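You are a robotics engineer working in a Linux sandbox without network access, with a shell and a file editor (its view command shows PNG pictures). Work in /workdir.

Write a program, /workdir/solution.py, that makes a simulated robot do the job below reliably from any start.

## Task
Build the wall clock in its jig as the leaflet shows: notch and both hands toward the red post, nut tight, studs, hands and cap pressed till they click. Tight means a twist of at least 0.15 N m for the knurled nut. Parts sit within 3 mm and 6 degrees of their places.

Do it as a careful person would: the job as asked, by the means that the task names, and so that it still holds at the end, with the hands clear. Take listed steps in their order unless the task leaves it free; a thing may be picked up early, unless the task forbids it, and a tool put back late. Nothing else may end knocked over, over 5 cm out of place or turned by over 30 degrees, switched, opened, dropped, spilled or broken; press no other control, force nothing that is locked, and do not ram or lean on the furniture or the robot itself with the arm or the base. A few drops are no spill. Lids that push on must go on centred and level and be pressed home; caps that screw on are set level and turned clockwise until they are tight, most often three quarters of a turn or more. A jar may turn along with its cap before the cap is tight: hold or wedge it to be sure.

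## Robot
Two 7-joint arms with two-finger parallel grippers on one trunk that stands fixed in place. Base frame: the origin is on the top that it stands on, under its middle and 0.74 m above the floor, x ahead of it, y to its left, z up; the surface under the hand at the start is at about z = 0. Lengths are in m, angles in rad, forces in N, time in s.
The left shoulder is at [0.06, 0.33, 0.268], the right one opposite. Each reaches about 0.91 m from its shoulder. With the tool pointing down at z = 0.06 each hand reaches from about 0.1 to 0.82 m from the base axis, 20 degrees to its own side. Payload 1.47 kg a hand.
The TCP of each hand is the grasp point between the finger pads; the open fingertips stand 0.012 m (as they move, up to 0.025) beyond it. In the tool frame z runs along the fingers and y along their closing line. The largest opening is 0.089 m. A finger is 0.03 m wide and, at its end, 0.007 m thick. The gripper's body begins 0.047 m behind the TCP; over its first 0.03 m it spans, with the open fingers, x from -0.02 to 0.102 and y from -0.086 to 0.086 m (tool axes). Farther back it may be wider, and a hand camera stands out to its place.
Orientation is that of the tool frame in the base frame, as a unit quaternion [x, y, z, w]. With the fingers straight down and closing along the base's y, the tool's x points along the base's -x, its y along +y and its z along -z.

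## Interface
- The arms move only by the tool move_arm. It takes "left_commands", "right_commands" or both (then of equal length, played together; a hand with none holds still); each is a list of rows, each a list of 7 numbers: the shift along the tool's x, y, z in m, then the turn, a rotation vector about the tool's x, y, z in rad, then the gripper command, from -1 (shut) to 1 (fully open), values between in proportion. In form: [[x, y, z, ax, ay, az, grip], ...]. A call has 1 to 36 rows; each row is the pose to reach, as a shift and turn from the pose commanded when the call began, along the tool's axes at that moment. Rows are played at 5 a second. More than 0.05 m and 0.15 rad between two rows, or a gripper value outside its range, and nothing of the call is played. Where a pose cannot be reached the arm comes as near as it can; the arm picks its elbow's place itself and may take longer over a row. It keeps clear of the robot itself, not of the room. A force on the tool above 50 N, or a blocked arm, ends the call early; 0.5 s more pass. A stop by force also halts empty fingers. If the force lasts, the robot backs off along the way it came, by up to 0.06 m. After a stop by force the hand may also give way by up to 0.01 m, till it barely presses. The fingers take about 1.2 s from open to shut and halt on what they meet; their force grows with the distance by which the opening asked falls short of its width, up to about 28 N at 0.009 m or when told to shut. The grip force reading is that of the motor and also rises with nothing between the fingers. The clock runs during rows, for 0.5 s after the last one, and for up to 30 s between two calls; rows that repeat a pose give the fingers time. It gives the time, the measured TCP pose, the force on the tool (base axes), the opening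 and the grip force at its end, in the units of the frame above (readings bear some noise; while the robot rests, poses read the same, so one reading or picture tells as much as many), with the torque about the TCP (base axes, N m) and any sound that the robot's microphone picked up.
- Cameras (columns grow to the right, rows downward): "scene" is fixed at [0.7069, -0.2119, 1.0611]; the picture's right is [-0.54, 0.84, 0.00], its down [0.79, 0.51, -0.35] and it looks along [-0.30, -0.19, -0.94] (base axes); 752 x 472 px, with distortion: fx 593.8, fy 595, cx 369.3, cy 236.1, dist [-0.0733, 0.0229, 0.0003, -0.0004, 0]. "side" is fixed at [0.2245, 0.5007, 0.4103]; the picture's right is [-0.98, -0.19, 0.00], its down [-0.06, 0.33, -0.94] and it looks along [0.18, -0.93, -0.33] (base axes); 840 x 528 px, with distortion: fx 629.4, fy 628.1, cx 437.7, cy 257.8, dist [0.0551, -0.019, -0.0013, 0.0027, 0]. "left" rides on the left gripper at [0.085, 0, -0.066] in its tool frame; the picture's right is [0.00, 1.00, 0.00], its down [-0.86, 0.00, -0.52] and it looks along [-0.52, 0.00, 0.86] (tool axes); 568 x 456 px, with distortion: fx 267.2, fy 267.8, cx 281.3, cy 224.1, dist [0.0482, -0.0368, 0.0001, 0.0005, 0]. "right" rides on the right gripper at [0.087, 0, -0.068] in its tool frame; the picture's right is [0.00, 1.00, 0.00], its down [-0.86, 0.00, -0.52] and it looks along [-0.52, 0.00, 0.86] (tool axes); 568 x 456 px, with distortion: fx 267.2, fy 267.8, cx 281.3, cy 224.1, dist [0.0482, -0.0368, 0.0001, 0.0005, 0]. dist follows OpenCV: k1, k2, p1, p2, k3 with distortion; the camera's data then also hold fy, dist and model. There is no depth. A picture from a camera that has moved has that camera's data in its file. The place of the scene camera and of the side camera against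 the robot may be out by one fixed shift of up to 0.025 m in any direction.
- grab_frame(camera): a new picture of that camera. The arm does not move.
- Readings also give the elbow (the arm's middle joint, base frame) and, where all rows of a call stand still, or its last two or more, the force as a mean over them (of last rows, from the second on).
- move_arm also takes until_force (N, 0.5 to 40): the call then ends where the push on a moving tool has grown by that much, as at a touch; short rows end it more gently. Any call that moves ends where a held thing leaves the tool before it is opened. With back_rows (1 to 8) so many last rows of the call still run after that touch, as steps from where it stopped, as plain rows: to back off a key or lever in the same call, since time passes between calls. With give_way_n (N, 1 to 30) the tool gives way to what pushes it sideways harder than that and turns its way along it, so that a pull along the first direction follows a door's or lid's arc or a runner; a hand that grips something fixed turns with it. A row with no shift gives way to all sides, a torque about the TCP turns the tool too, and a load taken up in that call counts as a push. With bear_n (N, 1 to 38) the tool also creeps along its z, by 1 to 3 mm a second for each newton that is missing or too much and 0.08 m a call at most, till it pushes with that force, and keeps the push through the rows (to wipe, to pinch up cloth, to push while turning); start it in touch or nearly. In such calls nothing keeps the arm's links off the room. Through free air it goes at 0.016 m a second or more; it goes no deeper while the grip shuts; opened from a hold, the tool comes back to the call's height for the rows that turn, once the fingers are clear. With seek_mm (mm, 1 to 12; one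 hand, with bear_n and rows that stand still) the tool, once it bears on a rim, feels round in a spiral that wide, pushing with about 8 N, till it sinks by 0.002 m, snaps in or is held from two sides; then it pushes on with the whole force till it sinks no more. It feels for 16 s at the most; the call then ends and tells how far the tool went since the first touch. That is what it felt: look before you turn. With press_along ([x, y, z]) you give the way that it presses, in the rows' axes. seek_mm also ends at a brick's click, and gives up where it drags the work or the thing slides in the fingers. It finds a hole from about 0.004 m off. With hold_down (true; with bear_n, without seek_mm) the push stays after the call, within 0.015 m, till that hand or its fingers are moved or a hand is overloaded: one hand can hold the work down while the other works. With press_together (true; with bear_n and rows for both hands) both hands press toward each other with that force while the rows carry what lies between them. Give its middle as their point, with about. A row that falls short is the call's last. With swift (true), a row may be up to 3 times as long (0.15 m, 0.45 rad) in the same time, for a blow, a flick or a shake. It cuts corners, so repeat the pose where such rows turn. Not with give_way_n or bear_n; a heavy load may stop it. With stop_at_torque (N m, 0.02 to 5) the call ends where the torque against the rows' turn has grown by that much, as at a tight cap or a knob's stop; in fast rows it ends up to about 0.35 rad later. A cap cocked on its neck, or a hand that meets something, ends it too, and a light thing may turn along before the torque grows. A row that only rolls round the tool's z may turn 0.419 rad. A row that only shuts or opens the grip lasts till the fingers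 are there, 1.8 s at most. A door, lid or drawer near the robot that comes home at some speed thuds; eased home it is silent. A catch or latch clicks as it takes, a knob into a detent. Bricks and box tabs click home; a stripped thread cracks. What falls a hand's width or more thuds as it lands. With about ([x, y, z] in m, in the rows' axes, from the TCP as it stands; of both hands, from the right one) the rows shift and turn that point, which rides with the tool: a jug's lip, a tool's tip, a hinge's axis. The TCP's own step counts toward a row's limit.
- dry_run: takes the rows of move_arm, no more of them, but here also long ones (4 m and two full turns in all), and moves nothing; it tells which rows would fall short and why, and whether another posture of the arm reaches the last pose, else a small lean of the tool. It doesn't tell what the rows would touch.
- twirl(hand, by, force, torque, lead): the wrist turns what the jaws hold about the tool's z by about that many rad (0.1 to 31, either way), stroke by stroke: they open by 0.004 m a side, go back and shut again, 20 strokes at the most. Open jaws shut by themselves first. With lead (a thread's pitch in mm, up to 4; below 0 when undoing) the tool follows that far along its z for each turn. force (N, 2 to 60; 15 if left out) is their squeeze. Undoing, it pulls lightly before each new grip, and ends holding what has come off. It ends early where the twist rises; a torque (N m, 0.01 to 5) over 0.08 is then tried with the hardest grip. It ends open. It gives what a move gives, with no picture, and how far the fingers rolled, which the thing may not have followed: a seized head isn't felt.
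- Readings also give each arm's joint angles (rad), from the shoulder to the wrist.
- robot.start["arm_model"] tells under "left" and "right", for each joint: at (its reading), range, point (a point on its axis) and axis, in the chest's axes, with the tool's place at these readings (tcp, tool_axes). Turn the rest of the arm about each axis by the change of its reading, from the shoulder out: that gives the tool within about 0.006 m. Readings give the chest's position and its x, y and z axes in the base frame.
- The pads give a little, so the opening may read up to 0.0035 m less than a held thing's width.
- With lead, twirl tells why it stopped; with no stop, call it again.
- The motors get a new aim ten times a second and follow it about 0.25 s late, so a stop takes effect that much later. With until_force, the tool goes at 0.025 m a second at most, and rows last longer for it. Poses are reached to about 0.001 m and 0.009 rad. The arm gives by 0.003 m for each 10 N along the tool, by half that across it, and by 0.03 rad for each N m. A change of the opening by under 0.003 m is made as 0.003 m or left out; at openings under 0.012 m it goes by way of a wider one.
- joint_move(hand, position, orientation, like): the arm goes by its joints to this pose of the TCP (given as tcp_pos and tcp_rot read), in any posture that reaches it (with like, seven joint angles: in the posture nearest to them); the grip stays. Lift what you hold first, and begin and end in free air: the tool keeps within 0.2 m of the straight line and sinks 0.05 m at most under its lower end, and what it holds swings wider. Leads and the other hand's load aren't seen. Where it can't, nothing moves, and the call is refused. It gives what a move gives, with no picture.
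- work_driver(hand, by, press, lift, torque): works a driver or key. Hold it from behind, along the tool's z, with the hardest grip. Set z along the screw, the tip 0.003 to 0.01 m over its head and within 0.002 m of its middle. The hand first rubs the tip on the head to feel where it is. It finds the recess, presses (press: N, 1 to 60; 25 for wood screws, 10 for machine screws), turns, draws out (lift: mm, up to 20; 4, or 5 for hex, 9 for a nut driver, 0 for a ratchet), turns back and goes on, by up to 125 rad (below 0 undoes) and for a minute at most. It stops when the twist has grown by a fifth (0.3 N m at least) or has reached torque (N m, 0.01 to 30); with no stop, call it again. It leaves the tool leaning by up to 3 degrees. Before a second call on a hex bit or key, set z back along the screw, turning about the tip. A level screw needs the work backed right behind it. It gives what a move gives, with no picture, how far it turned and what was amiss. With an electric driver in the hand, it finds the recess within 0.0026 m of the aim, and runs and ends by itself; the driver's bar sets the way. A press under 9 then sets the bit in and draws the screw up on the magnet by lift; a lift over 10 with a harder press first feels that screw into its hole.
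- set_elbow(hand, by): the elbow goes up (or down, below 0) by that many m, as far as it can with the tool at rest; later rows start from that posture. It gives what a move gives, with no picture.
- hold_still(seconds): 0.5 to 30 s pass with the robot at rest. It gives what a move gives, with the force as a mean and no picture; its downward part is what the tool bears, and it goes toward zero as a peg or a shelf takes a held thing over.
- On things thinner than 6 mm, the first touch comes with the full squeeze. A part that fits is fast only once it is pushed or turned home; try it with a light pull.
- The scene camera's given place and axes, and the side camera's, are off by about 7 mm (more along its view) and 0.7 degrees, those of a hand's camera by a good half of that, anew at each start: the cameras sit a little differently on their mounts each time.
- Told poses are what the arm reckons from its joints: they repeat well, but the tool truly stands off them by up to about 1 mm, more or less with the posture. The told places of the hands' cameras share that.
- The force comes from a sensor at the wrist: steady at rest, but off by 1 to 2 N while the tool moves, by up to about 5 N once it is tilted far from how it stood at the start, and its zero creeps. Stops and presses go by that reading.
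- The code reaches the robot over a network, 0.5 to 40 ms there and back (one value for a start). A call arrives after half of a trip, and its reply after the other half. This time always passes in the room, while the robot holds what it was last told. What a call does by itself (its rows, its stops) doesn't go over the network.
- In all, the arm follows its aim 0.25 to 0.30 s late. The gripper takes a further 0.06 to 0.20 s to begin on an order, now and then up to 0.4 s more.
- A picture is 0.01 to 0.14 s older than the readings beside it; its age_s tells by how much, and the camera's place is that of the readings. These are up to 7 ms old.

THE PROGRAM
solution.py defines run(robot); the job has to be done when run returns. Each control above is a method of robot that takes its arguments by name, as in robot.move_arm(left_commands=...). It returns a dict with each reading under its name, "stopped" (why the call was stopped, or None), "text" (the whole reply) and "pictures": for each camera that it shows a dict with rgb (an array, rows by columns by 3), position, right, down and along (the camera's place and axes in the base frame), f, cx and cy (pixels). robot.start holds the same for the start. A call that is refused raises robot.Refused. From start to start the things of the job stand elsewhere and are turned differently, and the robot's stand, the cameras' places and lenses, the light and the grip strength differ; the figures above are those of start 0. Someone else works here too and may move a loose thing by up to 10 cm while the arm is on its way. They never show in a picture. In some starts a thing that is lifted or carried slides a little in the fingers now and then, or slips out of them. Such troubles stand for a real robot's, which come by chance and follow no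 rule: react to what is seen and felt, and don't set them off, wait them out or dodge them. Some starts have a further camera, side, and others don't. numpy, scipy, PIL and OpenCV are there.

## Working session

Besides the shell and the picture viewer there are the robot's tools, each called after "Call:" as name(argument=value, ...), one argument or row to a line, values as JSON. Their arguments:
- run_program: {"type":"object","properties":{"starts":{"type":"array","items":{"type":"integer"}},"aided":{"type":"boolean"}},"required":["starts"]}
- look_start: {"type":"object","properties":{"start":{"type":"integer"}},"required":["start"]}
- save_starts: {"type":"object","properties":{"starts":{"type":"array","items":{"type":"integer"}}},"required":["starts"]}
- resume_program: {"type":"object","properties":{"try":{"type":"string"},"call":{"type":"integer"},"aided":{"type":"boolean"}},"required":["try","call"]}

Start 0 reads:
t: 0.0
left_tcp_pos: [0.4624, -0.0287, 0.3065]
left_tcp_rot: [-0.004, 1.0, -0.001, -0.001]
left_wrist_force: [0.0, 0.0, 0.0]
left_wrist_torque: [0.0, 0.0, 0.0]
left_gripper_width: 0.0889
left_grip_force: 0.1
left_joint angles: [0.569, 0.213, 0.182, 1.557, -0.037, 1.377, -2.381]
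left_elbow: [0.1491, 0.2618, 0.544]
right_tcp_pos: [0.366, -0.5528, 0.3943]
right_tcp_rot: [-0.002, 1.0, -0.001, 0.001]
right_wrist_force: [0.0, 0.0, 0.0]
right_wrist_torque: [0.0, 0.0, 0.0]
right_gripper_width: 0.0889
right_grip_force: 0.1
right_joint angles: [-0.878, -0.321, 0.197, 1.883, 0.061, 1.573, 2.447]
right_elbow: [0.04, -0.2899, 0.5622]
chest position: [-0.0001, -0.0, 0.2682]
chest axes: [[1.0, 0.0, 0.0], [0.0, 1.0, 0.0], [0.0, 0.0, 1.0]]
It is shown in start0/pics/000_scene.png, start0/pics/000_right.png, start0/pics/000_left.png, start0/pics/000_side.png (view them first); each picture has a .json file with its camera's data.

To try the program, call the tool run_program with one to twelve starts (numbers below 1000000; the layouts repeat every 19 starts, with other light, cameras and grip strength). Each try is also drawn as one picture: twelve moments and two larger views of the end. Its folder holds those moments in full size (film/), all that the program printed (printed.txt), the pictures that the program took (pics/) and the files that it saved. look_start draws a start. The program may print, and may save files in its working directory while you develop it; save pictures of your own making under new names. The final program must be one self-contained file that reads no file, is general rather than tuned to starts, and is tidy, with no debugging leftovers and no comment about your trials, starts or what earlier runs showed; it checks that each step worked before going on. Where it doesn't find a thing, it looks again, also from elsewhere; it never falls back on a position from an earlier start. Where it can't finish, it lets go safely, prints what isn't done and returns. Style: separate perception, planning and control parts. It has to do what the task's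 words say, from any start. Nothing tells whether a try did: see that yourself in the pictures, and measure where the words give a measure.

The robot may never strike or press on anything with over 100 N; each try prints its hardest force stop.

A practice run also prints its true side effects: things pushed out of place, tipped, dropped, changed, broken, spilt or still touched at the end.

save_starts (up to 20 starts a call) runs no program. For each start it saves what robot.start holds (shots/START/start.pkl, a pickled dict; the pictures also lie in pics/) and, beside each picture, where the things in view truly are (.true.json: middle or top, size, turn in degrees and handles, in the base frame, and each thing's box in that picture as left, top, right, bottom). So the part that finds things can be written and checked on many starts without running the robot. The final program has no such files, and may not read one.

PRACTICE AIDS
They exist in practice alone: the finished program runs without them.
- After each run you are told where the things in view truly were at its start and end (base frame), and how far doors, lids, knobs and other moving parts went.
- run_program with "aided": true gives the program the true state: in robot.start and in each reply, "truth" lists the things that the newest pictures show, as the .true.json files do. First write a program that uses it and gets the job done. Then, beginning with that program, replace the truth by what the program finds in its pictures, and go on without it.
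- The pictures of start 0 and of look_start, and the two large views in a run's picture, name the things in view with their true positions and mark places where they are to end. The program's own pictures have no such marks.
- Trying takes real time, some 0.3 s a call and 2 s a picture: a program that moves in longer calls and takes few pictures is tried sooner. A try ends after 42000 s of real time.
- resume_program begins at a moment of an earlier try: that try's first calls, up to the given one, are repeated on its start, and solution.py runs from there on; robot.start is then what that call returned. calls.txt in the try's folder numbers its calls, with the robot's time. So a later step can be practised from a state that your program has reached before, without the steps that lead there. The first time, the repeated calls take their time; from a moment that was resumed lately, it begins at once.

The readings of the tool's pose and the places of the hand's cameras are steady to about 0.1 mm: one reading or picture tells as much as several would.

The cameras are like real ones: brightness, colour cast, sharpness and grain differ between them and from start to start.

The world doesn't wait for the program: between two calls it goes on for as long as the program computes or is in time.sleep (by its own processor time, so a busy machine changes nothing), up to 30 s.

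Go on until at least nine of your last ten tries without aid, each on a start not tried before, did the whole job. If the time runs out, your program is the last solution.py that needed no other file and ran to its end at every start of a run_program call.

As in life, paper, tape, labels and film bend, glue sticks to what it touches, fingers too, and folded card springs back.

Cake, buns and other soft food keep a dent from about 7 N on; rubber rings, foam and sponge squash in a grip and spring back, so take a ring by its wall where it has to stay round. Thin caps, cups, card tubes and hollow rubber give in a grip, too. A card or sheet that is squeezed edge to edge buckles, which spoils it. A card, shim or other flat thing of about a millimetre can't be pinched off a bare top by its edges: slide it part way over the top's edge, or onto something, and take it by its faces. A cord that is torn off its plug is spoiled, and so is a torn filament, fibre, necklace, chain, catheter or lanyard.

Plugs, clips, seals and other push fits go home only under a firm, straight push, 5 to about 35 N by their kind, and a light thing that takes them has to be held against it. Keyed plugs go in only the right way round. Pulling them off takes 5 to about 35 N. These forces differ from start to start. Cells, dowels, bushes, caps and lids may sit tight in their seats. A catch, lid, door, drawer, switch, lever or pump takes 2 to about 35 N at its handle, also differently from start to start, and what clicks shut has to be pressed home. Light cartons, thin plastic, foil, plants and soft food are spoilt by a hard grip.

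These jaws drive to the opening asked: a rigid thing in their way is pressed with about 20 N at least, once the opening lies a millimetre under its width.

```bash
cd /workdir; ls -laR . | head -60; nproc; free -g; python3 -c "import cv2, scipy, numpy; print(cv2.__version__, scipy.__version__, numpy.__version__)"; for f in start0/pics/*.json; do echo $f; cat $f; echo; done
```

```text
.:
total 16
drwxr-xr-x  4 agent agent 4096 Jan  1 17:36 .
drwxr-xr-x 22 root  root  4096 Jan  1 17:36 ..
drwxr-xr-x  2 agent agent 4096 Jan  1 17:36 pics
drwxr-xr-x  3 agent agent 4096 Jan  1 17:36 start0

./pics:
total 8
drwxr-xr-x 2 agent agent 4096 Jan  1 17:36 .
drwxr-xr-x 4 agent agent 4096 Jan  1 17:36 ..

./start0:
total 12
drwxr-xr-x 3 agent agent 4096 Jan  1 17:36 .
drwxr-xr-x 4 agent agent 4096 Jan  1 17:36 ..
drwxr-xr-x 2 agent agent 4096 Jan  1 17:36 pics

./start0/pics:
total 1752
drwxr-xr-x 2 agent agent   4096 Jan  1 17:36 .
drwxr-xr-x 3 agent agent   4096 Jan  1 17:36 ..
-rw-r--r-- 1 agent agent    274 Jan  1  1970 000_left.json
-rw-r--r-- 1 agent agent 384862 Jan  1  1970 000_left.png
-rw-r--r-- 1 agent agent    275 Jan  1  1970 000_right.json
-rw-r--r-- 1 agent agent 354544 Jan  1  1970 000_right.png
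-rw-r--r-- 1 agent agent    276 Jan  1  1970 000_scene.json
-rw-r--r-- 1 agent agent 481116 Jan  1  1970 000_scene.png
-rw-r--r-- 1 agent agent    276 Jan  1  1970 000_side.json
-rw-r--r-- 1 agent agent 542043 Jan  1  1970 000_side.png
2
               total        used        free      shared  buff/cache   available
Mem:               3           0           3           0           0           3
Swap:              0           0           0
4.12.0 1.16.1 2.3.5
start0/pics/000_left.json
{"position": [0.3771, -0.0294, 0.3727], "right": [-0.0068, 1.0, -0.002], "down": [0.8563, 0.0068, 0.5164], "along": [0.5164, 0.0019, -0.8564], "f": 267.2, "cx": 281.3, "cy": 224.1, "fy": 267.8, "dist": [0.0482, -0.0368, 0.0001, 0.0005, 0], "model": "radial", "age_s": 0.018}
start0/pics/000_right.json
{"position": [0.2791, -0.5529, 0.463], "right": [-0.0024, 1.0, -0.0033], "down": [0.8551, 0.0037, 0.5185], "along": [0.5185, -0.0016, -0.8551], "f": 267.2, "cx": 281.3, "cy": 224.1, "fy": 267.8, "dist": [0.0482, -0.0368, 0.0001, 0.0005, 0], "model": "radial", "age_s": 0.046}
start0/pics/000_scene.json
{"position": [0.7069, -0.2119, 1.0611], "right": [-0.5401, 0.8416, 0.0], "down": [0.7869, 0.505, -0.3545], "along": [-0.2984, -0.1915, -0.935], "f": 593.8, "cx": 369.3, "cy": 236.1, "fy": 595.0, "dist": [-0.0733, 0.0229, 0.0003, -0.0004, 0], "model": "radial", "age_s": 0.019}
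start0/pics/000_side.json
{"position": [0.2245, 0.5007, 0.4103], "right": [-0.9818, -0.1897, 0.0], "down": [-0.0629, 0.3255, -0.9434], "along": [0.179, -0.9263, -0.3316], "f": 629.4, "cx": 437.7, "cy": 257.8, "fy": 628.1, "dist": [0.0551, -0.019, -0.0013, 0.0027, 0], "model": "radial", "age_s": 0.028}
```

View /workdir/start0/pics/000_scene.png

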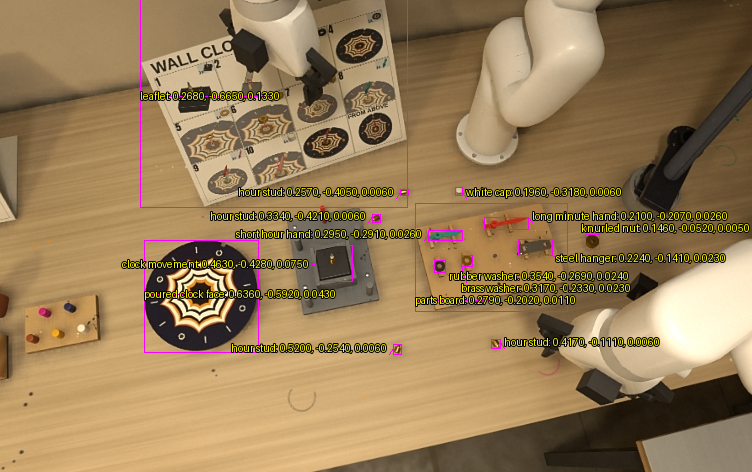

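View /workdir/start0/pics/000_left.png

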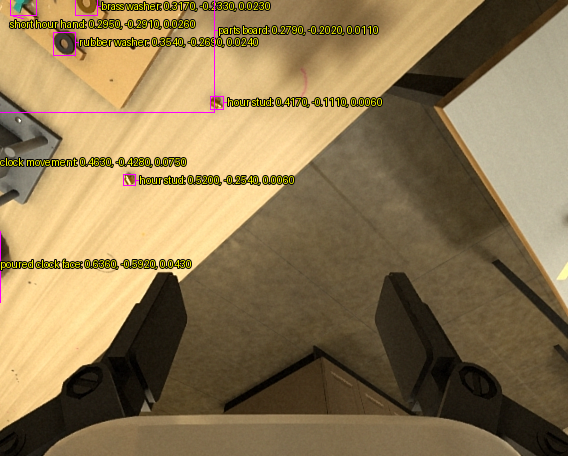

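View /workdir/start0/pics/000_right.png

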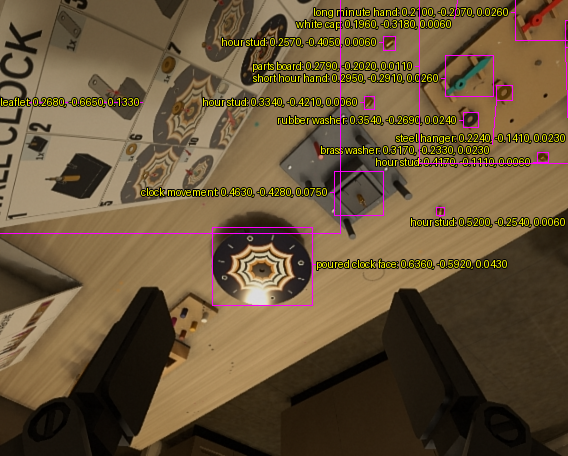

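View /workdir/start0/pics/000_side.png

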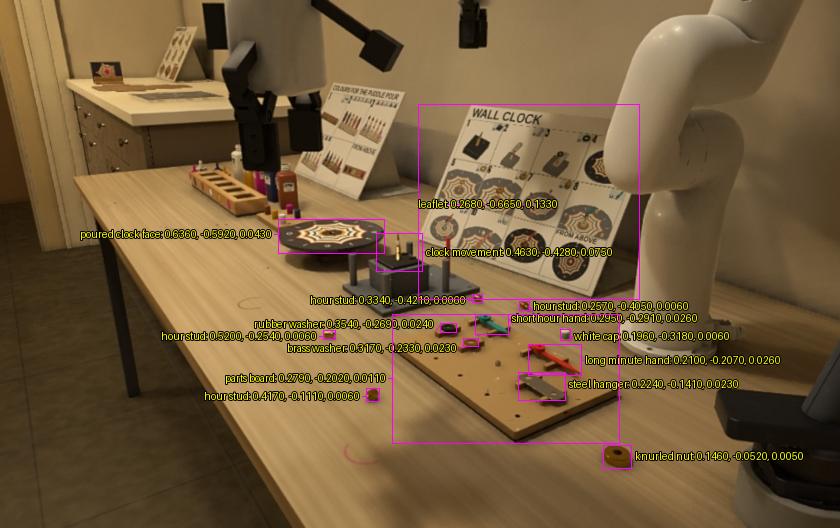

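Call:
save_starts(
  starts=[0,1,2,3,4,5,6,7,8,9,10,11,12,13,14,15,16,17,18],
)

```text
shots/0: start.pkl, pics/000_scene.true.json, pics/000_right.true.json, pics/000_left.true.json, pics/000_side.true.json
shots/1: start.pkl, pics/000_scene.true.json, pics/000_right.true.json, pics/000_left.true.json, pics/000_side.true.json
shots/2: start.pkl, pics/000_scene.true.json, pics/000_right.true.json, pics/000_left.true.json, pics/000_side.true.json
shots/3: start.pkl, pics/000_scene.true.json, pics/000_right.true.json, pics/000_left.true.json, pics/000_side.true.json
shots/4: start.pkl, pics/000_scene.true.json, pics/000_right.true.json, pics/000_left.true.json, pics/000_side.true.json
shots/5: start.pkl, pics/000_scene.true.json, pics/000_right.true.json, pics/000_left.true.json, pics/000_side.true.json
shots/6: start.pkl, pics/000_scene.true.json, pics/000_right.true.json, pics/000_left.true.json, pics/000_side.true.json
shots/7: start.pkl, pics/000_scene.true.json, pics/000_right.true.json, pics/000_left.true.json, pics/000_side.true.json
shots/8: start.pkl, pics/000_scene.true.json, pics/000_right.true.json, pics/000_left.true.json, pics/000_side.true.json
shots/9: start.pkl, pics/000_scene.true.json, pics/000_right.true.json, pics/000_left.true.json, pics/000_side.true.json
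shots/10: start.pkl, pics/000_scene.true.json, pics/000_right.true.json, pics/000_left.true.json, pics/000_side.true.json
shots/11: start.pkl, pics/000_scene.true.json, pics/000_right.true.json, pics/000_left.true.json, pics/000_side.true.json
shots/12: start.pkl, pics/000_scene.true.json, pics/000_right.true.json, pics/000_left.true.json, pics/000_side.true.json
shots/13: start.pkl, pics/000_scene.true.json, pics/000_right.true.json, pics/000_left.true.json, pics/000_side.true.json
shots/14: start.pkl, pics/000_scene.true.json, pics/000_right.true.json, pics/000_left.true.json, pics/000_side.true.json
shots/15: start.pkl, pics/000_scene.true.json, pics/000_right.true.json, pics/000_left.true.json, pics/000_side.true.json
shots/16: start.pkl, pics/000_scene.true.json, pics/000_right.true.json, pics/000_left.true.json, pics/000_side.true.json
shots/17: start.pkl, pics/000_scene.true.json, pics/000_right.true.json, pics/000_left.true.json, pics/000_side.true.json
shots/18: start.pkl, pics/000_scene.true.json, pics/000_right.true.json, pics/000_left.true.json, pics/000_side.true.json
```

```bash
cd /workdir; ls shots/0 shots/0/pics; cat shots/0/pics/000_scene.true.json; echo; python3 -c "
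import pickle, numpy as np
s=pickle.load(open('shots/0/start.pkl','rb'))
for k,v in s.items():
    if k=='pictures':
        for c,p in v.items():
            print(c,{a:(b.shape if a=='rgb' else b) for a,b in p.items()})
    else: print(k,':',v)
"
```

```text
shots/0:
pics
start.pkl

shots/0/pics:
000_left.json
000_left.png
000_left.true.json
000_right.json
000_right.png
000_right.true.json
000_scene.json
000_scene.png
000_scene.true.json
000_side.json
000_side.png
000_side.true.json
{"time_s": 0.0, "things": [{"name": "steel hanger", "centre": [0.224, -0.141, 0.023], "size": [0.02, 0.062, 0.002], "yaw": 45.0, "tilt": 0, "foot_top_z": [0.022, 0.024], "box": [518, 239, 552, 255]}, {"name": "rubber washer", "centre": [0.354, -0.269, 0.024], "size": [0.021, 0.021, 0.003], "yaw": 135.0, "tilt": 0, "foot_top_z": [0.022, 0.025], "box": [434, 260, 445, 272]}, {"name": "poured clock face", "centre": [0.636, -0.592, 0.043], "size": [0.2, 0.2, 0.006], "yaw": 104.0, "tilt": 0, "foot_top_z": [0.04, 0.046], "box": [144, 240, 258, 352]}, {"name": "brass washer", "centre": [0.317, -0.233, 0.023], "size": [0.02, 0.02, 0.002], "yaw": 135.0, "tilt": 0, "foot_top_z": [0.022, 0.024], "box": [461, 255, 472, 266]}, {"name": "knurled nut", "centre": [0.146, -0.052, 0.005], "size": [0.025, 0.025, 0.009], "yaw": 89.0, "tilt": 0, "foot_top_z": [0.0, 0.009], "box": [585, 234, 599, 249]}, {"name": "hour stud", "centre": [0.417, -0.111, 0.006], "size": [0.012, 0.012, 0.016], "yaw": -117.0, "tilt": 92, "foot_top_z": [0.0, 0.012], "box": [491, 339, 500, 348]}, {"name": "hour stud", "centre": [0.334, -0.421, 0.006], "size": [0.012, 0.012, 0.016], "yaw": 151.0, "tilt": 92, "foot_top_z": [0.0, 0.012], "box": [372, 214, 380, 222]}, {"name": "hour stud", "centre": [0.52, -0.254, 0.006], "size": [0.012, 0.012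, 0.016], "yaw": 13.0, "tilt": 92, "foot_top_z": [0.0, 0.012], "box": [393, 344, 401, 354]}, {"name": "hour stud", "centre": [0.257, -0.405, 0.006], "size": [0.012, 0.012, 0.016], "yaw": -51.0, "tilt": 92, "foot_top_z": [0.0, 0.012], "box": [400, 189, 408, 195]}, {"name": "short hour hand", "centre": [0.295, -0.291, 0.026], "size": [0.014, 0.067, 0.007], "yaw": 45.0, "tilt": 0, "foot_top_z": [0.022, 0.029], "box": [428, 230, 462, 240]}, {"name": "long minute hand", "centre": [0.21, -0.207, 0.026], "size": [0.014, 0.087, 0.007], "yaw": 45.0, "tilt": 0, "foot_top_z": [0.022, 0.029], "box": [484, 217, 528, 229]}, {"name": "white cap", "centre": [0.196, -0.318, 0.006], "size": [0.013, 0.013, 0.011], "yaw": 131.0, "tilt": 0, "foot_top_z": [0.0, 0.011], "box": [455, 187, 462, 195]}, {"name": "leaflet", "centre": [0.268, -0.665, 0.133], "size": [0.42, 0.193, 0.265], "yaw": 144.0, "tilt": 0, "foot_top_z": [0.0, 0.265], "box": [140, -9, 407, 207]}, {"name": "clock movement", "centre": [0.463, -0.428, 0.075], "size": [0.056, 0.056, 0.06], "yaw": 135.0, "tilt": 0, "foot_top_z": [0.045, 0.105], "box": [315, 245, 352, 281]}, {"name": "parts board", "centre": [0.279, -0.202, 0.011], "size": [0.25, 0.16, 0.022], "yaw": 135.0, "tilt": 0, "foot_top_z": [0.0, 0.022], "box": [415, 203, 567, 311]}]}
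stopped : None
text : t: 0.0
left_tcp_pos: [0.4624, -0.0287, 0.3065]
left_tcp_rot: [-0.004, 1.0, -0.001, -0.001]
left_wrist_force: [0.0, 0.0, 0.0]
left_wrist_torque: [0.0, 0.0, 0.0]
left_gripper_width: 0.0889
left_grip_force: 0.1
left_joint angles: [0.569, 0.213, 0.182, 1.557, -0.037, 1.377, -2.381]
left_elbow: [0.1491, 0.2618, 0.544]
right_tcp_pos: [0.366, -0.5528, 0.3943]
right_tcp_rot: [-0.002, 1.0, -0.001, 0.001]
right_wrist_force: [0.0, 0.0, 0.0]
right_wrist_torque: [0.0, 0.0, 0.0]
right_gripper_width: 0.0889
right_grip_force: 0.1
right_joint angles: [-0.878, -0.321, 0.197, 1.883, 0.061, 1.573, 2.447]
right_elbow: [0.04, -0.2899, 0.5622]
chest position: [-0.0001, -0.0, 0.2682]
chest axes: [[1.0, 0.0, 0.0], [0.0, 1.0, 0.0], [0.0, 0.0, 1.0]]
t : 0.0
left_tcp_pos : [0.4624, -0.0287, 0.3065]
left_tcp_rot : [-0.004, 1.0, -0.001, -0.001]
left_wrist_force : [0.0, 0.0, 0.0]
left_wrist_torque : [0.0, 0.0, 0.0]
left_gripper_width : 0.0889
left_grip_force : 0.1
left_joint angles : [0.569, 0.213, 0.182, 1.557, -0.037, 1.377, -2.381]
left_elbow : [0.1491, 0.2618, 0.544]
right_tcp_pos : [0.366, -0.5528, 0.3943]
right_tcp_rot : [-0.002, 1.0, -0.001, 0.001]
right_wrist_force : [0.0, 0.0, 0.0]
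right_wrist_torque : [0.0, 0.0, 0.0]
right_gripper_width : 0.0889
right_grip_force : 0.1
right_joint angles : [-0.878, -0.321, 0.197, 1.883, 0.061, 1.573, 2.447]
right_elbow : [0.04, -0.2899, 0.5622]
chest position : [-0.0001, -0.0, 0.2682]
chest axes : [[1.0, 0.0, 0.0], [0.0, 1.0, 0.0], [0.0, 0.0, 1.0]]
scene {'position': array([ 0.7069, -0.2119,  1.0611]), 'right': array([-0.5401,  0.8416,  0.    ]), 'down': array([ 0.7869,  0.505 , -0.3545]), 'along': array([-0.2984, -0.1915, -0.935 ]), 'f': 593.8, 'cx': 369.3, 'cy': 236.1, 'fy': 595.0, 'dist': array([-0.0733,  0.0229,  0.0003, -0.0004,  0.    ]), 'model': 'radial', 'age_s': 0.019, 'rgb': (472, 752, 3)}
right {'position': array([ 0.2791, -0.5529,  0.463 ]), 'right': array([-0.0024,  1.    , -0.0033]), 'down': array([0.8551, 0.0037, 0.5185]), 'along': array([ 0.5185, -0.0016, -0.8551]), 'f': 267.2, 'cx': 281.3, 'cy': 224.1, 'fy': 267.8, 'dist': array([ 0.0482, -0.0368,  0.0001,  0.0005,  0.    ]), 'model': 'radial', 'age_s': 0.046, 'rgb': (456, 568, 3)}
left {'position': array([ 0.3771, -0.0294,  0.3727]), 'right': array([-0.0068,  1.    , -0.002 ]), 'down': array([0.8563, 0.0068, 0.5164]), 'along': array([ 0.5164,  0.0019, -0.8564]), 'f': 267.2, 'cx': 281.3, 'cy': 224.1, 'fy': 267.8, 'dist': array([ 0.0482, -0.0368,  0.0001,  0.0005,  0.    ]), 'model': 'radial', 'age_s': 0.018, 'rgb': (456, 568, 3)}
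side {'position': array([0.2245, 0.5007, 0.4103]), 'right': array([-0.9818, -0.1897,  0.    ]), 'down': array([-0.0629,  0.3255, -0.9434]), 'along': array([ 0.179 , -0.9263, -0.3316]), 'f': 629.4, 'cx': 437.7, 'cy': 257.8, 'fy': 628.1, 'dist': array([ 0.0551, -0.019 , -0.0013,  0.0027,  0.    ]), 'model': 'radial', 'age_s': 0.028, 'rgb': (528, 840, 3)}
arm_model : {'left': {'at': [0.56915, 0.21206, 0.18134, 1.55683, -0.03718, 1.37619, -2.38011], 'range': [[-3.05433, 3.05433], [-2.02458, 2.05949], [-3.05433, 3.05433], [-0.05236, 3.15905], [-3.05433, 3.05433], [-1.65806, 3.10669], [-3.05433, 3.05433]], 'point': [[0.06, 0.33, 0.0], [0.06, 0.33, 0.0], [0.112, 0.2968, 0.2865], [0.1494, 0.2616, 0.2756], [0.4073, 0.0235, 0.2853], [0.4073, 0.0235, 0.2853], [0.4626, -0.0286, 0.1883]], 'axis': [[0.0, 0.0, -1.0], [0.539, 0.8423, 0.0], [-0.1773, 0.1135, -0.9776], [0.6786, 0.7335, -0.038], [-0.7152, 0.6717, 0.1934], [0.6844, 0.7291, -0.0014], [0.001, 0.001, 1.0]], 'slides': [False, False, False, False, False, False, False], 'tcp': [0.4624, -0.0288, 0.0385], 'tool_axes': [[-1.0, -0.0077, 0.0011], [-0.0077, 1.0, -0.001], [-0.001, -0.001, -1.0]]}, 'right': {'at': [-0.87825, -0.32201, 0.19775, 1.88321, 0.06161, 1.57219, 2.44782], 'range': [[-3.05433, 3.05433], [-2.02458, 2.05949], [-3.05433, 3.05433], [-0.05236, 3.15905], [-3.05433, 3.05433], [-1.65806, 3.10669], [-3.05433, 3.05433]], 'point': [[0.06, -0.33, 0.0], [0.06, -0.33, 0.0], [0.0008, -0.2586, 0.278], [0.0399, -0.2896, 0.2943], [0.3069, -0.5038, 0.3729], [0.3069, -0.5038, 0.3729], [0.3656, -0.5524, 0.2761]], 'axis': [[0.0, 0.0, 1.0], [0.7696, 0.6385, 0.0], [-0.2021, 0.2436, 0.9486], [0.6357, 0.7695, -0.0622], [0.7711, -0.6367, 0.0038], [0.6367, 0.7711, -0.0007], [0.0014, -0.002, -1.0]], 'slides': [False, False, False, False, False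, False, False], 'tcp': [0.3658, -0.5527, 0.1263], 'tool_axes': [[-1.0, -0.0036, -0.0014], [-0.0036, 1.0, -0.002], [0.0014, -0.002, -1.0]]}}
```

```bash
cd /workdir; mkdir -p dev view; cat > dev/summ.py <<'E'
import pickle, json, numpy as np, glob
for s in range(19):
    st=pickle.load(open(f'shots/{s}/start.pkl','rb'))
    th={}
    print('== start',s, list(st['pictures']), 'scene pos',st['pictures']['scene']['position'], 'L',st['left_tcp_pos'],'R',st['right_tcp_pos'], 'chest',st['chest position'], st['arm_model']['left']['point'][0], st['arm_model']['right']['point'][0])
    seen=set()
    for f in sorted(glob.glob(f'shots/{s}/pics/*.true.json')):
        for t in json.load(open(f))['things']:
            key=(t['name'],tuple(t['centre']))
            if key in seen: continue
            seen.add(key)
            th[key]=t
    for k in sorted(th):
        t=th[k]
        print('   %-18s'%t['name'],t['centre'],t['size'],t['yaw'],t['tilt'], {a:b for a,b in t.items() if a not in('name','centre','size','yaw','tilt','box','foot_top_z')} or '')
E
python3 dev/summ.py | head -150
python3 - <<'E'
import cv2, numpy as np
ims=[cv2.imread(f'/workdir/shots/{s}/pics/000_scene.png') for s in range(19)]
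print([i.shape for i in ims])
for k in range(0,19,6):
    g=[cv2.resize(i,(752,472)) for i in ims[k:k+6]]
    while len(g)<6: g.append(np.zeros_like(g[0]))
    cv2.imwrite(f'/workdir/view/scenes{k}.png',np.vstack([np.hstack(g[i:i+2]) for i in (0,2,4)]))
E
```

```text
== start 0 ['scene', 'right', 'left', 'side'] scene pos [ 0.7069 -0.2119  1.0611] L [0.4624, -0.0287, 0.3065] R [0.366, -0.5528, 0.3943] chest [-0.0001, -0.0, 0.2682] [0.06, 0.33, 0.0] [0.06, -0.33, 0.0]
   brass washer       [0.317, -0.233, 0.023] [0.02, 0.02, 0.002] 135.0 0 
   clock movement     [0.463, -0.428, 0.075] [0.056, 0.056, 0.06] 135.0 0 
   hour stud          [0.257, -0.405, 0.006] [0.012, 0.012, 0.016] -51.0 92 
   hour stud          [0.334, -0.421, 0.006] [0.012, 0.012, 0.016] 151.0 92 
   hour stud          [0.417, -0.111, 0.006] [0.012, 0.012, 0.016] -117.0 92 
   hour stud          [0.52, -0.254, 0.006] [0.012, 0.012, 0.016] 13.0 92 
   knurled nut        [0.146, -0.052, 0.005] [0.025, 0.025, 0.009] 89.0 0 
   leaflet            [0.268, -0.665, 0.133] [0.42, 0.193, 0.265] 144.0 0 
   long minute hand   [0.21, -0.207, 0.026] [0.014, 0.087, 0.007] 45.0 0 
   parts board        [0.279, -0.202, 0.011] [0.25, 0.16, 0.022] 135.0 0 
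   poured clock face  [0.636, -0.592, 0.043] [0.2, 0.2, 0.006] 104.0 0 
   rubber washer      [0.354, -0.269, 0.024] [0.021, 0.021, 0.003] 135.0 0 
   short hour hand    [0.295, -0.291, 0.026] [0.014, 0.067, 0.007] 45.0 0 
   steel hanger       [0.224, -0.141, 0.023] [0.02, 0.062, 0.002] 45.0 0 
   white cap          [0.196, -0.318, 0.006] [0.013, 0.013, 0.011] 131.0 0 
== start 1 ['scene', 'right', 'left', 'side'] scene pos [ 0.8068 -0.1706  1.0711] L [0.3162, -0.052, 0.3845] R [0.4172, -0.4867, 0.2887] chest [-0.0002, -0.0, 0.2679] [0.06, 0.33, 0.0] [0.06, -0.33, 0.0]
   brass washer       [0.317, -0.261, 0.023] [0.02, 0.02, 0.002] 132.0 0 
   clock movement     [0.499, -0.392, 0.075] [0.056, 0.056, 0.06] 135.0 0 
   hour stud          [0.283, -0.004, 0.006] [0.012, 0.012, 0.016] 178.0 92 
   hour stud          [0.291, -0.107, 0.008] [0.012, 0.012, 0.016] 39.0 180 
   hour stud          [0.381, -0.38, 0.006] [0.012, 0.012, 0.016] 47.0 92 
   hour stud          [0.566, -0.3, 0.006] [0.012, 0.012, 0.016] -127.0 92 
   knurled nut        [0.403, -0.488, 0.005] [0.025, 0.025, 0.009] -80.0 0 
   leaflet            [0.332, -0.659, 0.133] [0.42, 0.193, 0.265] 137.0 0 
   long minute hand   [0.211, -0.229, 0.026] [0.014, 0.087, 0.007] 42.0 0 
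   parts board        [0.281, -0.229, 0.011] [0.25, 0.16, 0.022] 132.0 0 
   poured clock face  [0.731, -0.55, 0.043] [0.2, 0.2, 0.006] 132.0 0 
   rubber washer      [0.352, -0.3, 0.024] [0.021, 0.021, 0.003] 132.0 0 
   short hour hand    [0.292, -0.318, 0.026] [0.014, 0.067, 0.007] 42.0 0 
   steel hanger       [0.229, -0.164, 0.023] [0.02, 0.062, 0.002] 42.0 0 
   white cap          [0.56, -0.501, 0.006] [0.013, 0.013, 0.011] -92.0 0 
== start 2 ['scene', 'right', 'left', 'side'] scene pos [0.2768 0.1958 1.0082] L [0.3644, 0.411, 0.3276] R [0.4884, -0.0522, 0.3396] chest [-0.0, 0.0, 0.268] [0.06, 0.33, 0.0] [0.06, -0.33, 0.0]
   brass washer       [0.231, 0.12, 0.023] [0.02, 0.02, 0.002] -138.0 0 
   clock movement     [0.357, 0.251, 0.075] [0.056, 0.056, 0.06] -135.0 0 
   drying stand       [0.401, 0.435, 0.02] [0.09, 0.09, 0.04] -130.0 0 
   hour stud          [0.177, 0.287, 0.006] [0.012, 0.012, 0.016] 67.0 92 
   hour stud          [0.184, -0.103, 0.006] [0.012, 0.012, 0.016] 81.0 92 
   hour stud          [0.366, 0.06, 0.006] [0.012, 0.012, 0.016] 159.0 92 
   hour stud          [0.424, 0.337, 0.006] [0.012, 0.012, 0.016] 133.0 92 
   knurled nut        [0.258, 0.331, 0.005] [0.025, 0.025, 0.009] -144.0 0 
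   leaflet            [0.567, 0.049, 0.133] [0.42, 0.193, 0.265] -136.0 0 
   long minute hand   [0.199, 0.015, 0.026] [0.014, 0.087, 0.007] 132.0 0 
   poured clock face  [0.401, 0.435, 0.043] [0.2, 0.2, 0.006] -130.0 0 
   rubber washer      [0.269, 0.155, 0.024] [0.021, 0.021, 0.003] -138.0 0 
   short hour hand    [0.288, 0.096, 0.026] [0.014, 0.067, 0.007] 132.0 0 
   steel hanger       [0.134, 0.032, 0.023] [0.02, 0.062, 0.002] 132.0 0 
   white cap          [0.458, 0.296, 0.006] [0.013, 0.013, 0.011] 39.0 0 
== start 3 ['scene', 'right', 'left', 'side'] scene pos [0.8703 1.1601 0.3263] L [0.424, 0.4805, 0.2856] R [0.3888, 0.0441, 0.3477] chest [-0.0, -0.0001, 0.268] [0.06, 0.33, 0.0] [0.06, -0.33, 0.0]
   brass washer       [0.31, 0.282, 0.023] [0.02, 0.02, 0.002] -135.0 0 
   clock movement     [0.463, 0.428, 0.075] [0.056, 0.056, 0.06] -135.0 0 
   drying stand       [0.686, 0.567, 0.02] [0.09, 0.09, 0.04] -132.0 0 
   hour stud          [0.163, 0.356, 0.006] [0.012, 0.012, 0.016] -148.0 92 
   hour stud          [0.294, 0.098, 0.006] [0.012, 0.012, 0.016] 28.0 92 
   hour stud          [0.34, 0.421, 0.006] [0.012, 0.012, 0.016] -33.0 92 
   hour stud          [0.351, 0.484, 0.006] [0.012, 0.012, 0.016] 160.0 92 
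   knurled nut        [0.377, 0.059, 0.005] [0.025, 0.025, 0.009] -84.0 0 
   leaflet            [0.674, 0.19, 0.133] [0.42, 0.193, 0.265] -145.0 0 
   long minute hand   [0.283, 0.174, 0.026] [0.014, 0.087, 0.007] 135.0 0 
   parts board        [0.279, 0.244, 0.011] [0.25, 0.16, 0.022] -135.0 0 
   poured clock face  [0.686, 0.567, 0.043] [0.2, 0.2, 0.006] -132.0 0 
   rubber washer      [0.346, 0.318, 0.024] [0.021, 0.021, 0.003] -135.0 0 
   short hour hand    [0.368, 0.259, 0.026] [0.014, 0.067, 0.007] 135.0 0 
   steel hanger       [0.217, 0.189, 0.023] [0.02, 0.062, 0.002] 135.0 0 
   white cap          [0.437, 0.222, 0.006] [0.013, 0.013, 0.011] 162.0 0 
== start 4 ['scene', 'right', 'left', 'side'] scene pos [0.6069 0.0464 1.0032] L [0.3356, 0.4194, 0.3768] R [0.3181, 0.0378, 0.374] chest [-0.0002, -0.0001, 0.2681] [0.06, 0.33, 0.0] [0.06, -0.33, 0.0]
   brass washer       [0.345, 0.246, 0.023] [0.02, 0.02, 0.002] -135.0 0 
   clock movement     [0.498, 0.393, 0.075] [0.056, 0.056, 0.06] -135.0 0 
   hour stud          [0.075, 0.138, 0.006] [0.012, 0.012, 0.016] -109.0 92 
   hour stud          [0.203, 0.412, 0.006] [0.012, 0.012, 0.016] -74.0 92 
   hour stud          [0.209, 0.096, 0.006] [0.012, 0.012, 0.016] 74.0 92 
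   hour stud          [0.56, 0.366, 0.016] [0.012, 0.012, 0.016] -178.0 92 
   knurled nut        [0.569, 0.292, 0.011] [0.025, 0.025, 0.009] 152.0 37 
   long minute hand   [0.318, 0.139, 0.026] [0.014, 0.087, 0.007] 135.0 0 
   parts board        [0.315, 0.209, 0.011] [0.25, 0.16, 0.022] -135.0 0 
   poured clock face  [0.603, 0.543, 0.043] [0.2, 0.2, 0.006] -120.0 0 
   rubber washer      [0.382, 0.283, 0.024] [0.021, 0.021, 0.003] -135.0 0 
   short hour hand    [0.403, 0.224, 0.026] [0.014, 0.067, 0.007] 135.0 0 
   steel hanger       [0.252, 0.154, 0.023] [0.02, 0.062, 0.002] 135.0 0 
   white cap          [0.47, 0.197, 0.006] [0.013, 0.013, 0.011] -157.0 0 
== start 5 ['scene', 'right', 'left', 'side'] scene pos [ 0.9292 -0.3272  1.043 ] L [0.5014, -0.0221, 0.3127] R [0.3894, -0.509, 0.2867] chest [0.0001, -0.0003, 0.268] [0.06, 0.33, 0.0] [0.06, -0.33, 0.0]
   brass washer       [0.426, -0.275, 0.023] [0.02, 0.02, 0.002] 132.0 0 
   clock movement     [0.534, -0.428, 0.075] [0.056, 0.056, 0.06] 135.0 0 
   drying stand       [0.716, -0.539, 0.02] [0.09, 0.09, 0.04] 171.0 0 
   hour stud          [0.216, -0.295, 0.006] [0.012, 0.012, 0.016] 170.0 92 
   hour stud          [0.292, -0.32, 0.006] [0.012, 0.012, 0.016] 85.0 92 
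   hour stud          [0.423, -0.032, 0.006] [0.012, 0.012, 0.016] -125.0 92 
   hour stud          [0.581, -0.336, 0.006] [0.012, 0.012, 0.016] 40.0 92 
   knurled nut        [0.589, -0.248, 0.005] [0.025, 0.025, 0.009] 95.0 0 
   leaflet            [0.258, -0.564, 0.133] [0.42, 0.193, 0.265] 135.0 0 
   long minute hand   [0.32, -0.243, 0.026] [0.014, 0.087, 0.007] 42.0 0 
   parts board        [0.39, -0.243, 0.011] [0.25, 0.16, 0.022] 132.0 0 
   poured clock face  [0.716, -0.539, 0.043] [0.2, 0.2, 0.006] 171.0 0 
   rubber washer      [0.461, -0.314, 0.024] [0.021, 0.021, 0.003] 132.0 0 
   short hour hand    [0.401, -0.333, 0.026] [0.014, 0.067, 0.007] 42.0 0 
   steel hanger       [0.338, -0.178, 0.023] [0.02, 0.062, 0.002] 42.0 0 
   white cap          [0.323, -0.446, 0.006] [0.013, 0.013, 0.011] 115.0 0 
== start 6 ['scene', 'right', 'left', 'side'] scene pos [0.2906 0.9314 1.1008] L [0.3676, 0.4502, 0.3919] R [0.3901, 0.0335, 0.3182] chest [-0.0, -0.0, 0.2678] [0.06, 0.33, 0.0] [0.06, -0.33, 0.0]
   brass washer       [0.355, 0.349, 0.023] [0.02, 0.02, 0.002] -135.0 0 
   clock movement     [0.498, 0.463, 0.075] [0.056, 0.056, 0.06] -135.0 0 
   hour stud          [0.156, 0.504, 0.006] [0.012, 0.012, 0.016] 134.0 92 
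   hour stud          [0.24, 0.451, 0.006] [0.012, 0.012, 0.016] -35.0 92 
   hour stud          [0.352, 0.043, 0.006] [0.012, 0.012, 0.016] 66.0 92 
   hour stud          [0.5, 0.283, 0.006] [0.012, 0.012, 0.016] 110.0 92 
   knurled nut        [0.38, 0.611, 0.005] [0.025, 0.025, 0.009] -144.0 0 
   long minute hand   [0.33, 0.242, 0.026] [0.014, 0.087, 0.007] 135.0 0 
   parts board        [0.325, 0.311, 0.011] [0.25, 0.16, 0.022] -135.0 0 
   poured clock face  [0.692, 0.645, 0.043] [0.2, 0.2, 0.006] -164.0 0 
   rubber washer      [0.392, 0.386, 0.024] [0.021, 0.021, 0.003] -135.0 0 
   short hour hand    [0.414, 0.327, 0.026] [0.014, 0.067, 0.007] 135.0 0 
   steel hanger       [0.263, 0.256, 0.023] [0.02, 0.062, 0.002] 135.0 0 
   white cap          [0.173, 0.462, 0.006] [0.013, 0.013, 0.011] 51.0 0 
== start 7 ['scene', 'right', 'left', 'side'] scene pos [0.3706 0.1344 1.0521] L [0.3678, 0.387, 0.3353] R [0.4624, 0.0214, 0.3605] chest [-0.0, -0.0, 0.2678] [0.06, 0.33, 0.0] [0.06, -0.33, 0.0]
   brass washer       [0.298, 0.196, 0.023] [0.02, 0.02, 0.002] -135.0 0 
   clock movement     [0.428, 0.322, 0.075] [0.056, 0.056, 0.06] -135.0 0 
   hour stud          [0.069, 0.088, 0.006] [0.012, 0.012, 0.016] -66.0 92 
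   hour stud          [0.072, 0.043, 0.006] [0.012, 0.012, 0.016] -67.0 92 
   hour stud          [0.131, 0.217, 0.006] [0.012, 0.012, 0.016] 160.0 92 
   hour stud          [0.372, 0.307, 0.016] [0.012, 0.012, 0.016] -104.0 92 
   knurled nut        [0.26, -0.014, 0.005] [0.025, 0.025, 0.009] -105.0 0 
   leaflet            [0.613, 0.092, 0.133] [0.42, 0.193, 0.265] -141.0 0 
   long minute hand   [0.271, 0.089, 0.026] [0.014, 0.087, 0.007] 135.0 0 
   parts board        [0.268, 0.158, 0.011] [0.25, 0.16, 0.022] -135.0 0 
   poured clock face  [0.505, 0.538, 0.043] [0.2, 0.2, 0.006] -166.0 0 
   rubber washer      [0.335, 0.232, 0.024] [0.021, 0.021, 0.003] -135.0 0 
   short hour hand    [0.357, 0.173, 0.026] [0.014, 0.067, 0.007] 135.0 0 
   steel hanger       [0.205, 0.104, 0.023] [0.02, 0.062, 0.002] 135.0 0 
   white cap          [0.28, 0.349, 0.006] [0.013, 0.013, 0.011] -16.0 0 
== start 8 ['scene', 'right', 'left', 'side'] scene pos [0.1534 0.4586 0.4674] L [0.3907, -0.032, 0.3214] R [0.4245, -0.4804, 0.2987] chest [-0.0001, 0.0, 0.2678] [0.06, 0.33, 0.0] [0.06, -0.33, 0.0]
   brass washer       [0.338, -0.245, 0.023] [0.02, 0.02, 0.002] 134.0 0 
   clock movement     [0.499, -0.392, 0.075] [0.056, 0.056, 0.06] 135.0 0 
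   drying stand       [0.705, -0.591, 0.02] [0.09, 0.09, 0.04] 164.0 0 
   hour stud          [0.315, -0.444, 0.006] [0.012, 0.012, 0.016] 32.0 92 
   hour stud          [0.33, -0.008, 0.006] [0.012, 0.012, 0.016] -160.0 92 
   hour stud          [0.464, -0.273, 0.006] [0.012, 0.012, 0.016] -153.0 92 
   hour stud          [0.55, -0.127, 0.006] [0.012, 0.012, 0.016] 176.0 92 
   knurled nut        [0.386, -0.487, 0.005] [0.025, 0.025, 0.009] -50.0 0 
   leaflet            [0.232, -0.573, 0.133] [0.42, 0.193, 0.265] 132.0 0 
   long minute hand   [0.232, -0.216, 0.026] [0.014, 0.087, 0.007] 44.0 0 
   parts board        [0.301, -0.213, 0.011] [0.25, 0.16, 0.022] 134.0 0 
   poured clock face  [0.705, -0.591, 0.043] [0.2, 0.2, 0.006] 164.0 0 
   rubber washer      [0.374, -0.282, 0.024] [0.021, 0.021, 0.003] 134.0 0 
   short hour hand    [0.315, -0.302, 0.026] [0.014, 0.067, 0.007] 44.0 0 
   steel hanger       [0.247, -0.15, 0.023] [0.02, 0.062, 0.002] 44.0 0 
   white cap          [0.292, -0.198, 0.02] [0.013, 0.013, 0.011] -23.0 0 
== start 9 ['scene', 'right', 'left', 'side'] scene pos [0.4863 0.0573 1.0112] L [0.3846, 0.4233, 0.3711] R [0.3909, 0.0152, 0.3883] chest [0.0001, 0.0002, 0.2681] [0.06, 0.33, 0.0] [0.06, -0.33, 0.0]
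   brass washer       [0.345, 0.246, 0.023] [0.02, 0.02, 0.002] -135.0 0 
   clock movement     [0.498, 0.393, 0.075] [0.056, 0.056, 0.06] -135.0 0 
   hour stud          [0.173, 0.094, 0.006] [0.012, 0.012, 0.016] -155.0 92 
   hour stud          [0.199, 0.371, 0.006] [0.012, 0.012, 0.016] -149.0 92 
[(472, 752, 3), (472, 752, 3), (472, 752, 3), (472, 752, 3), (472, 752, 3), (472, 752, 3), (472, 752, 3), (472, 752, 3), (472, 752, 3), (472, 752, 3), (472, 752, 3), (472, 752, 3), (472, 752, 3), (472, 752, 3), (472, 752, 3), (472, 752, 3), (472, 752, 3), (472, 752, 3), (472, 752, 3)]Traceback (most recent call last):
  File "/workdir/dev/summ.py", line 15, in <module>
    print('   %-18s'%t['name'],t['centre'],t['size'],t['yaw'],t['tilt'], {a:b for a,b in t.items() if a not in('name','centre','size','yaw','tilt','box','foot_top_z')} or '')
    ~~~~~^^^^^^^^^^^^^^^^^^^^^^^^^^^^^^^^^^^^^^^^^^^^^^^^^^^^^^^^^^^^^^^^^^^^^^^^^^^^^^^^^^^^^^^^^^^^^^^^^^^^^^^^^^^^^^^^^^^^^^^^^^^^^^^^^^^^^^^^^^^^^^^^^^^^^^^^^^^^^^^^^^^^^
BrokenPipeError: [Errno 32] Broken pipe
```

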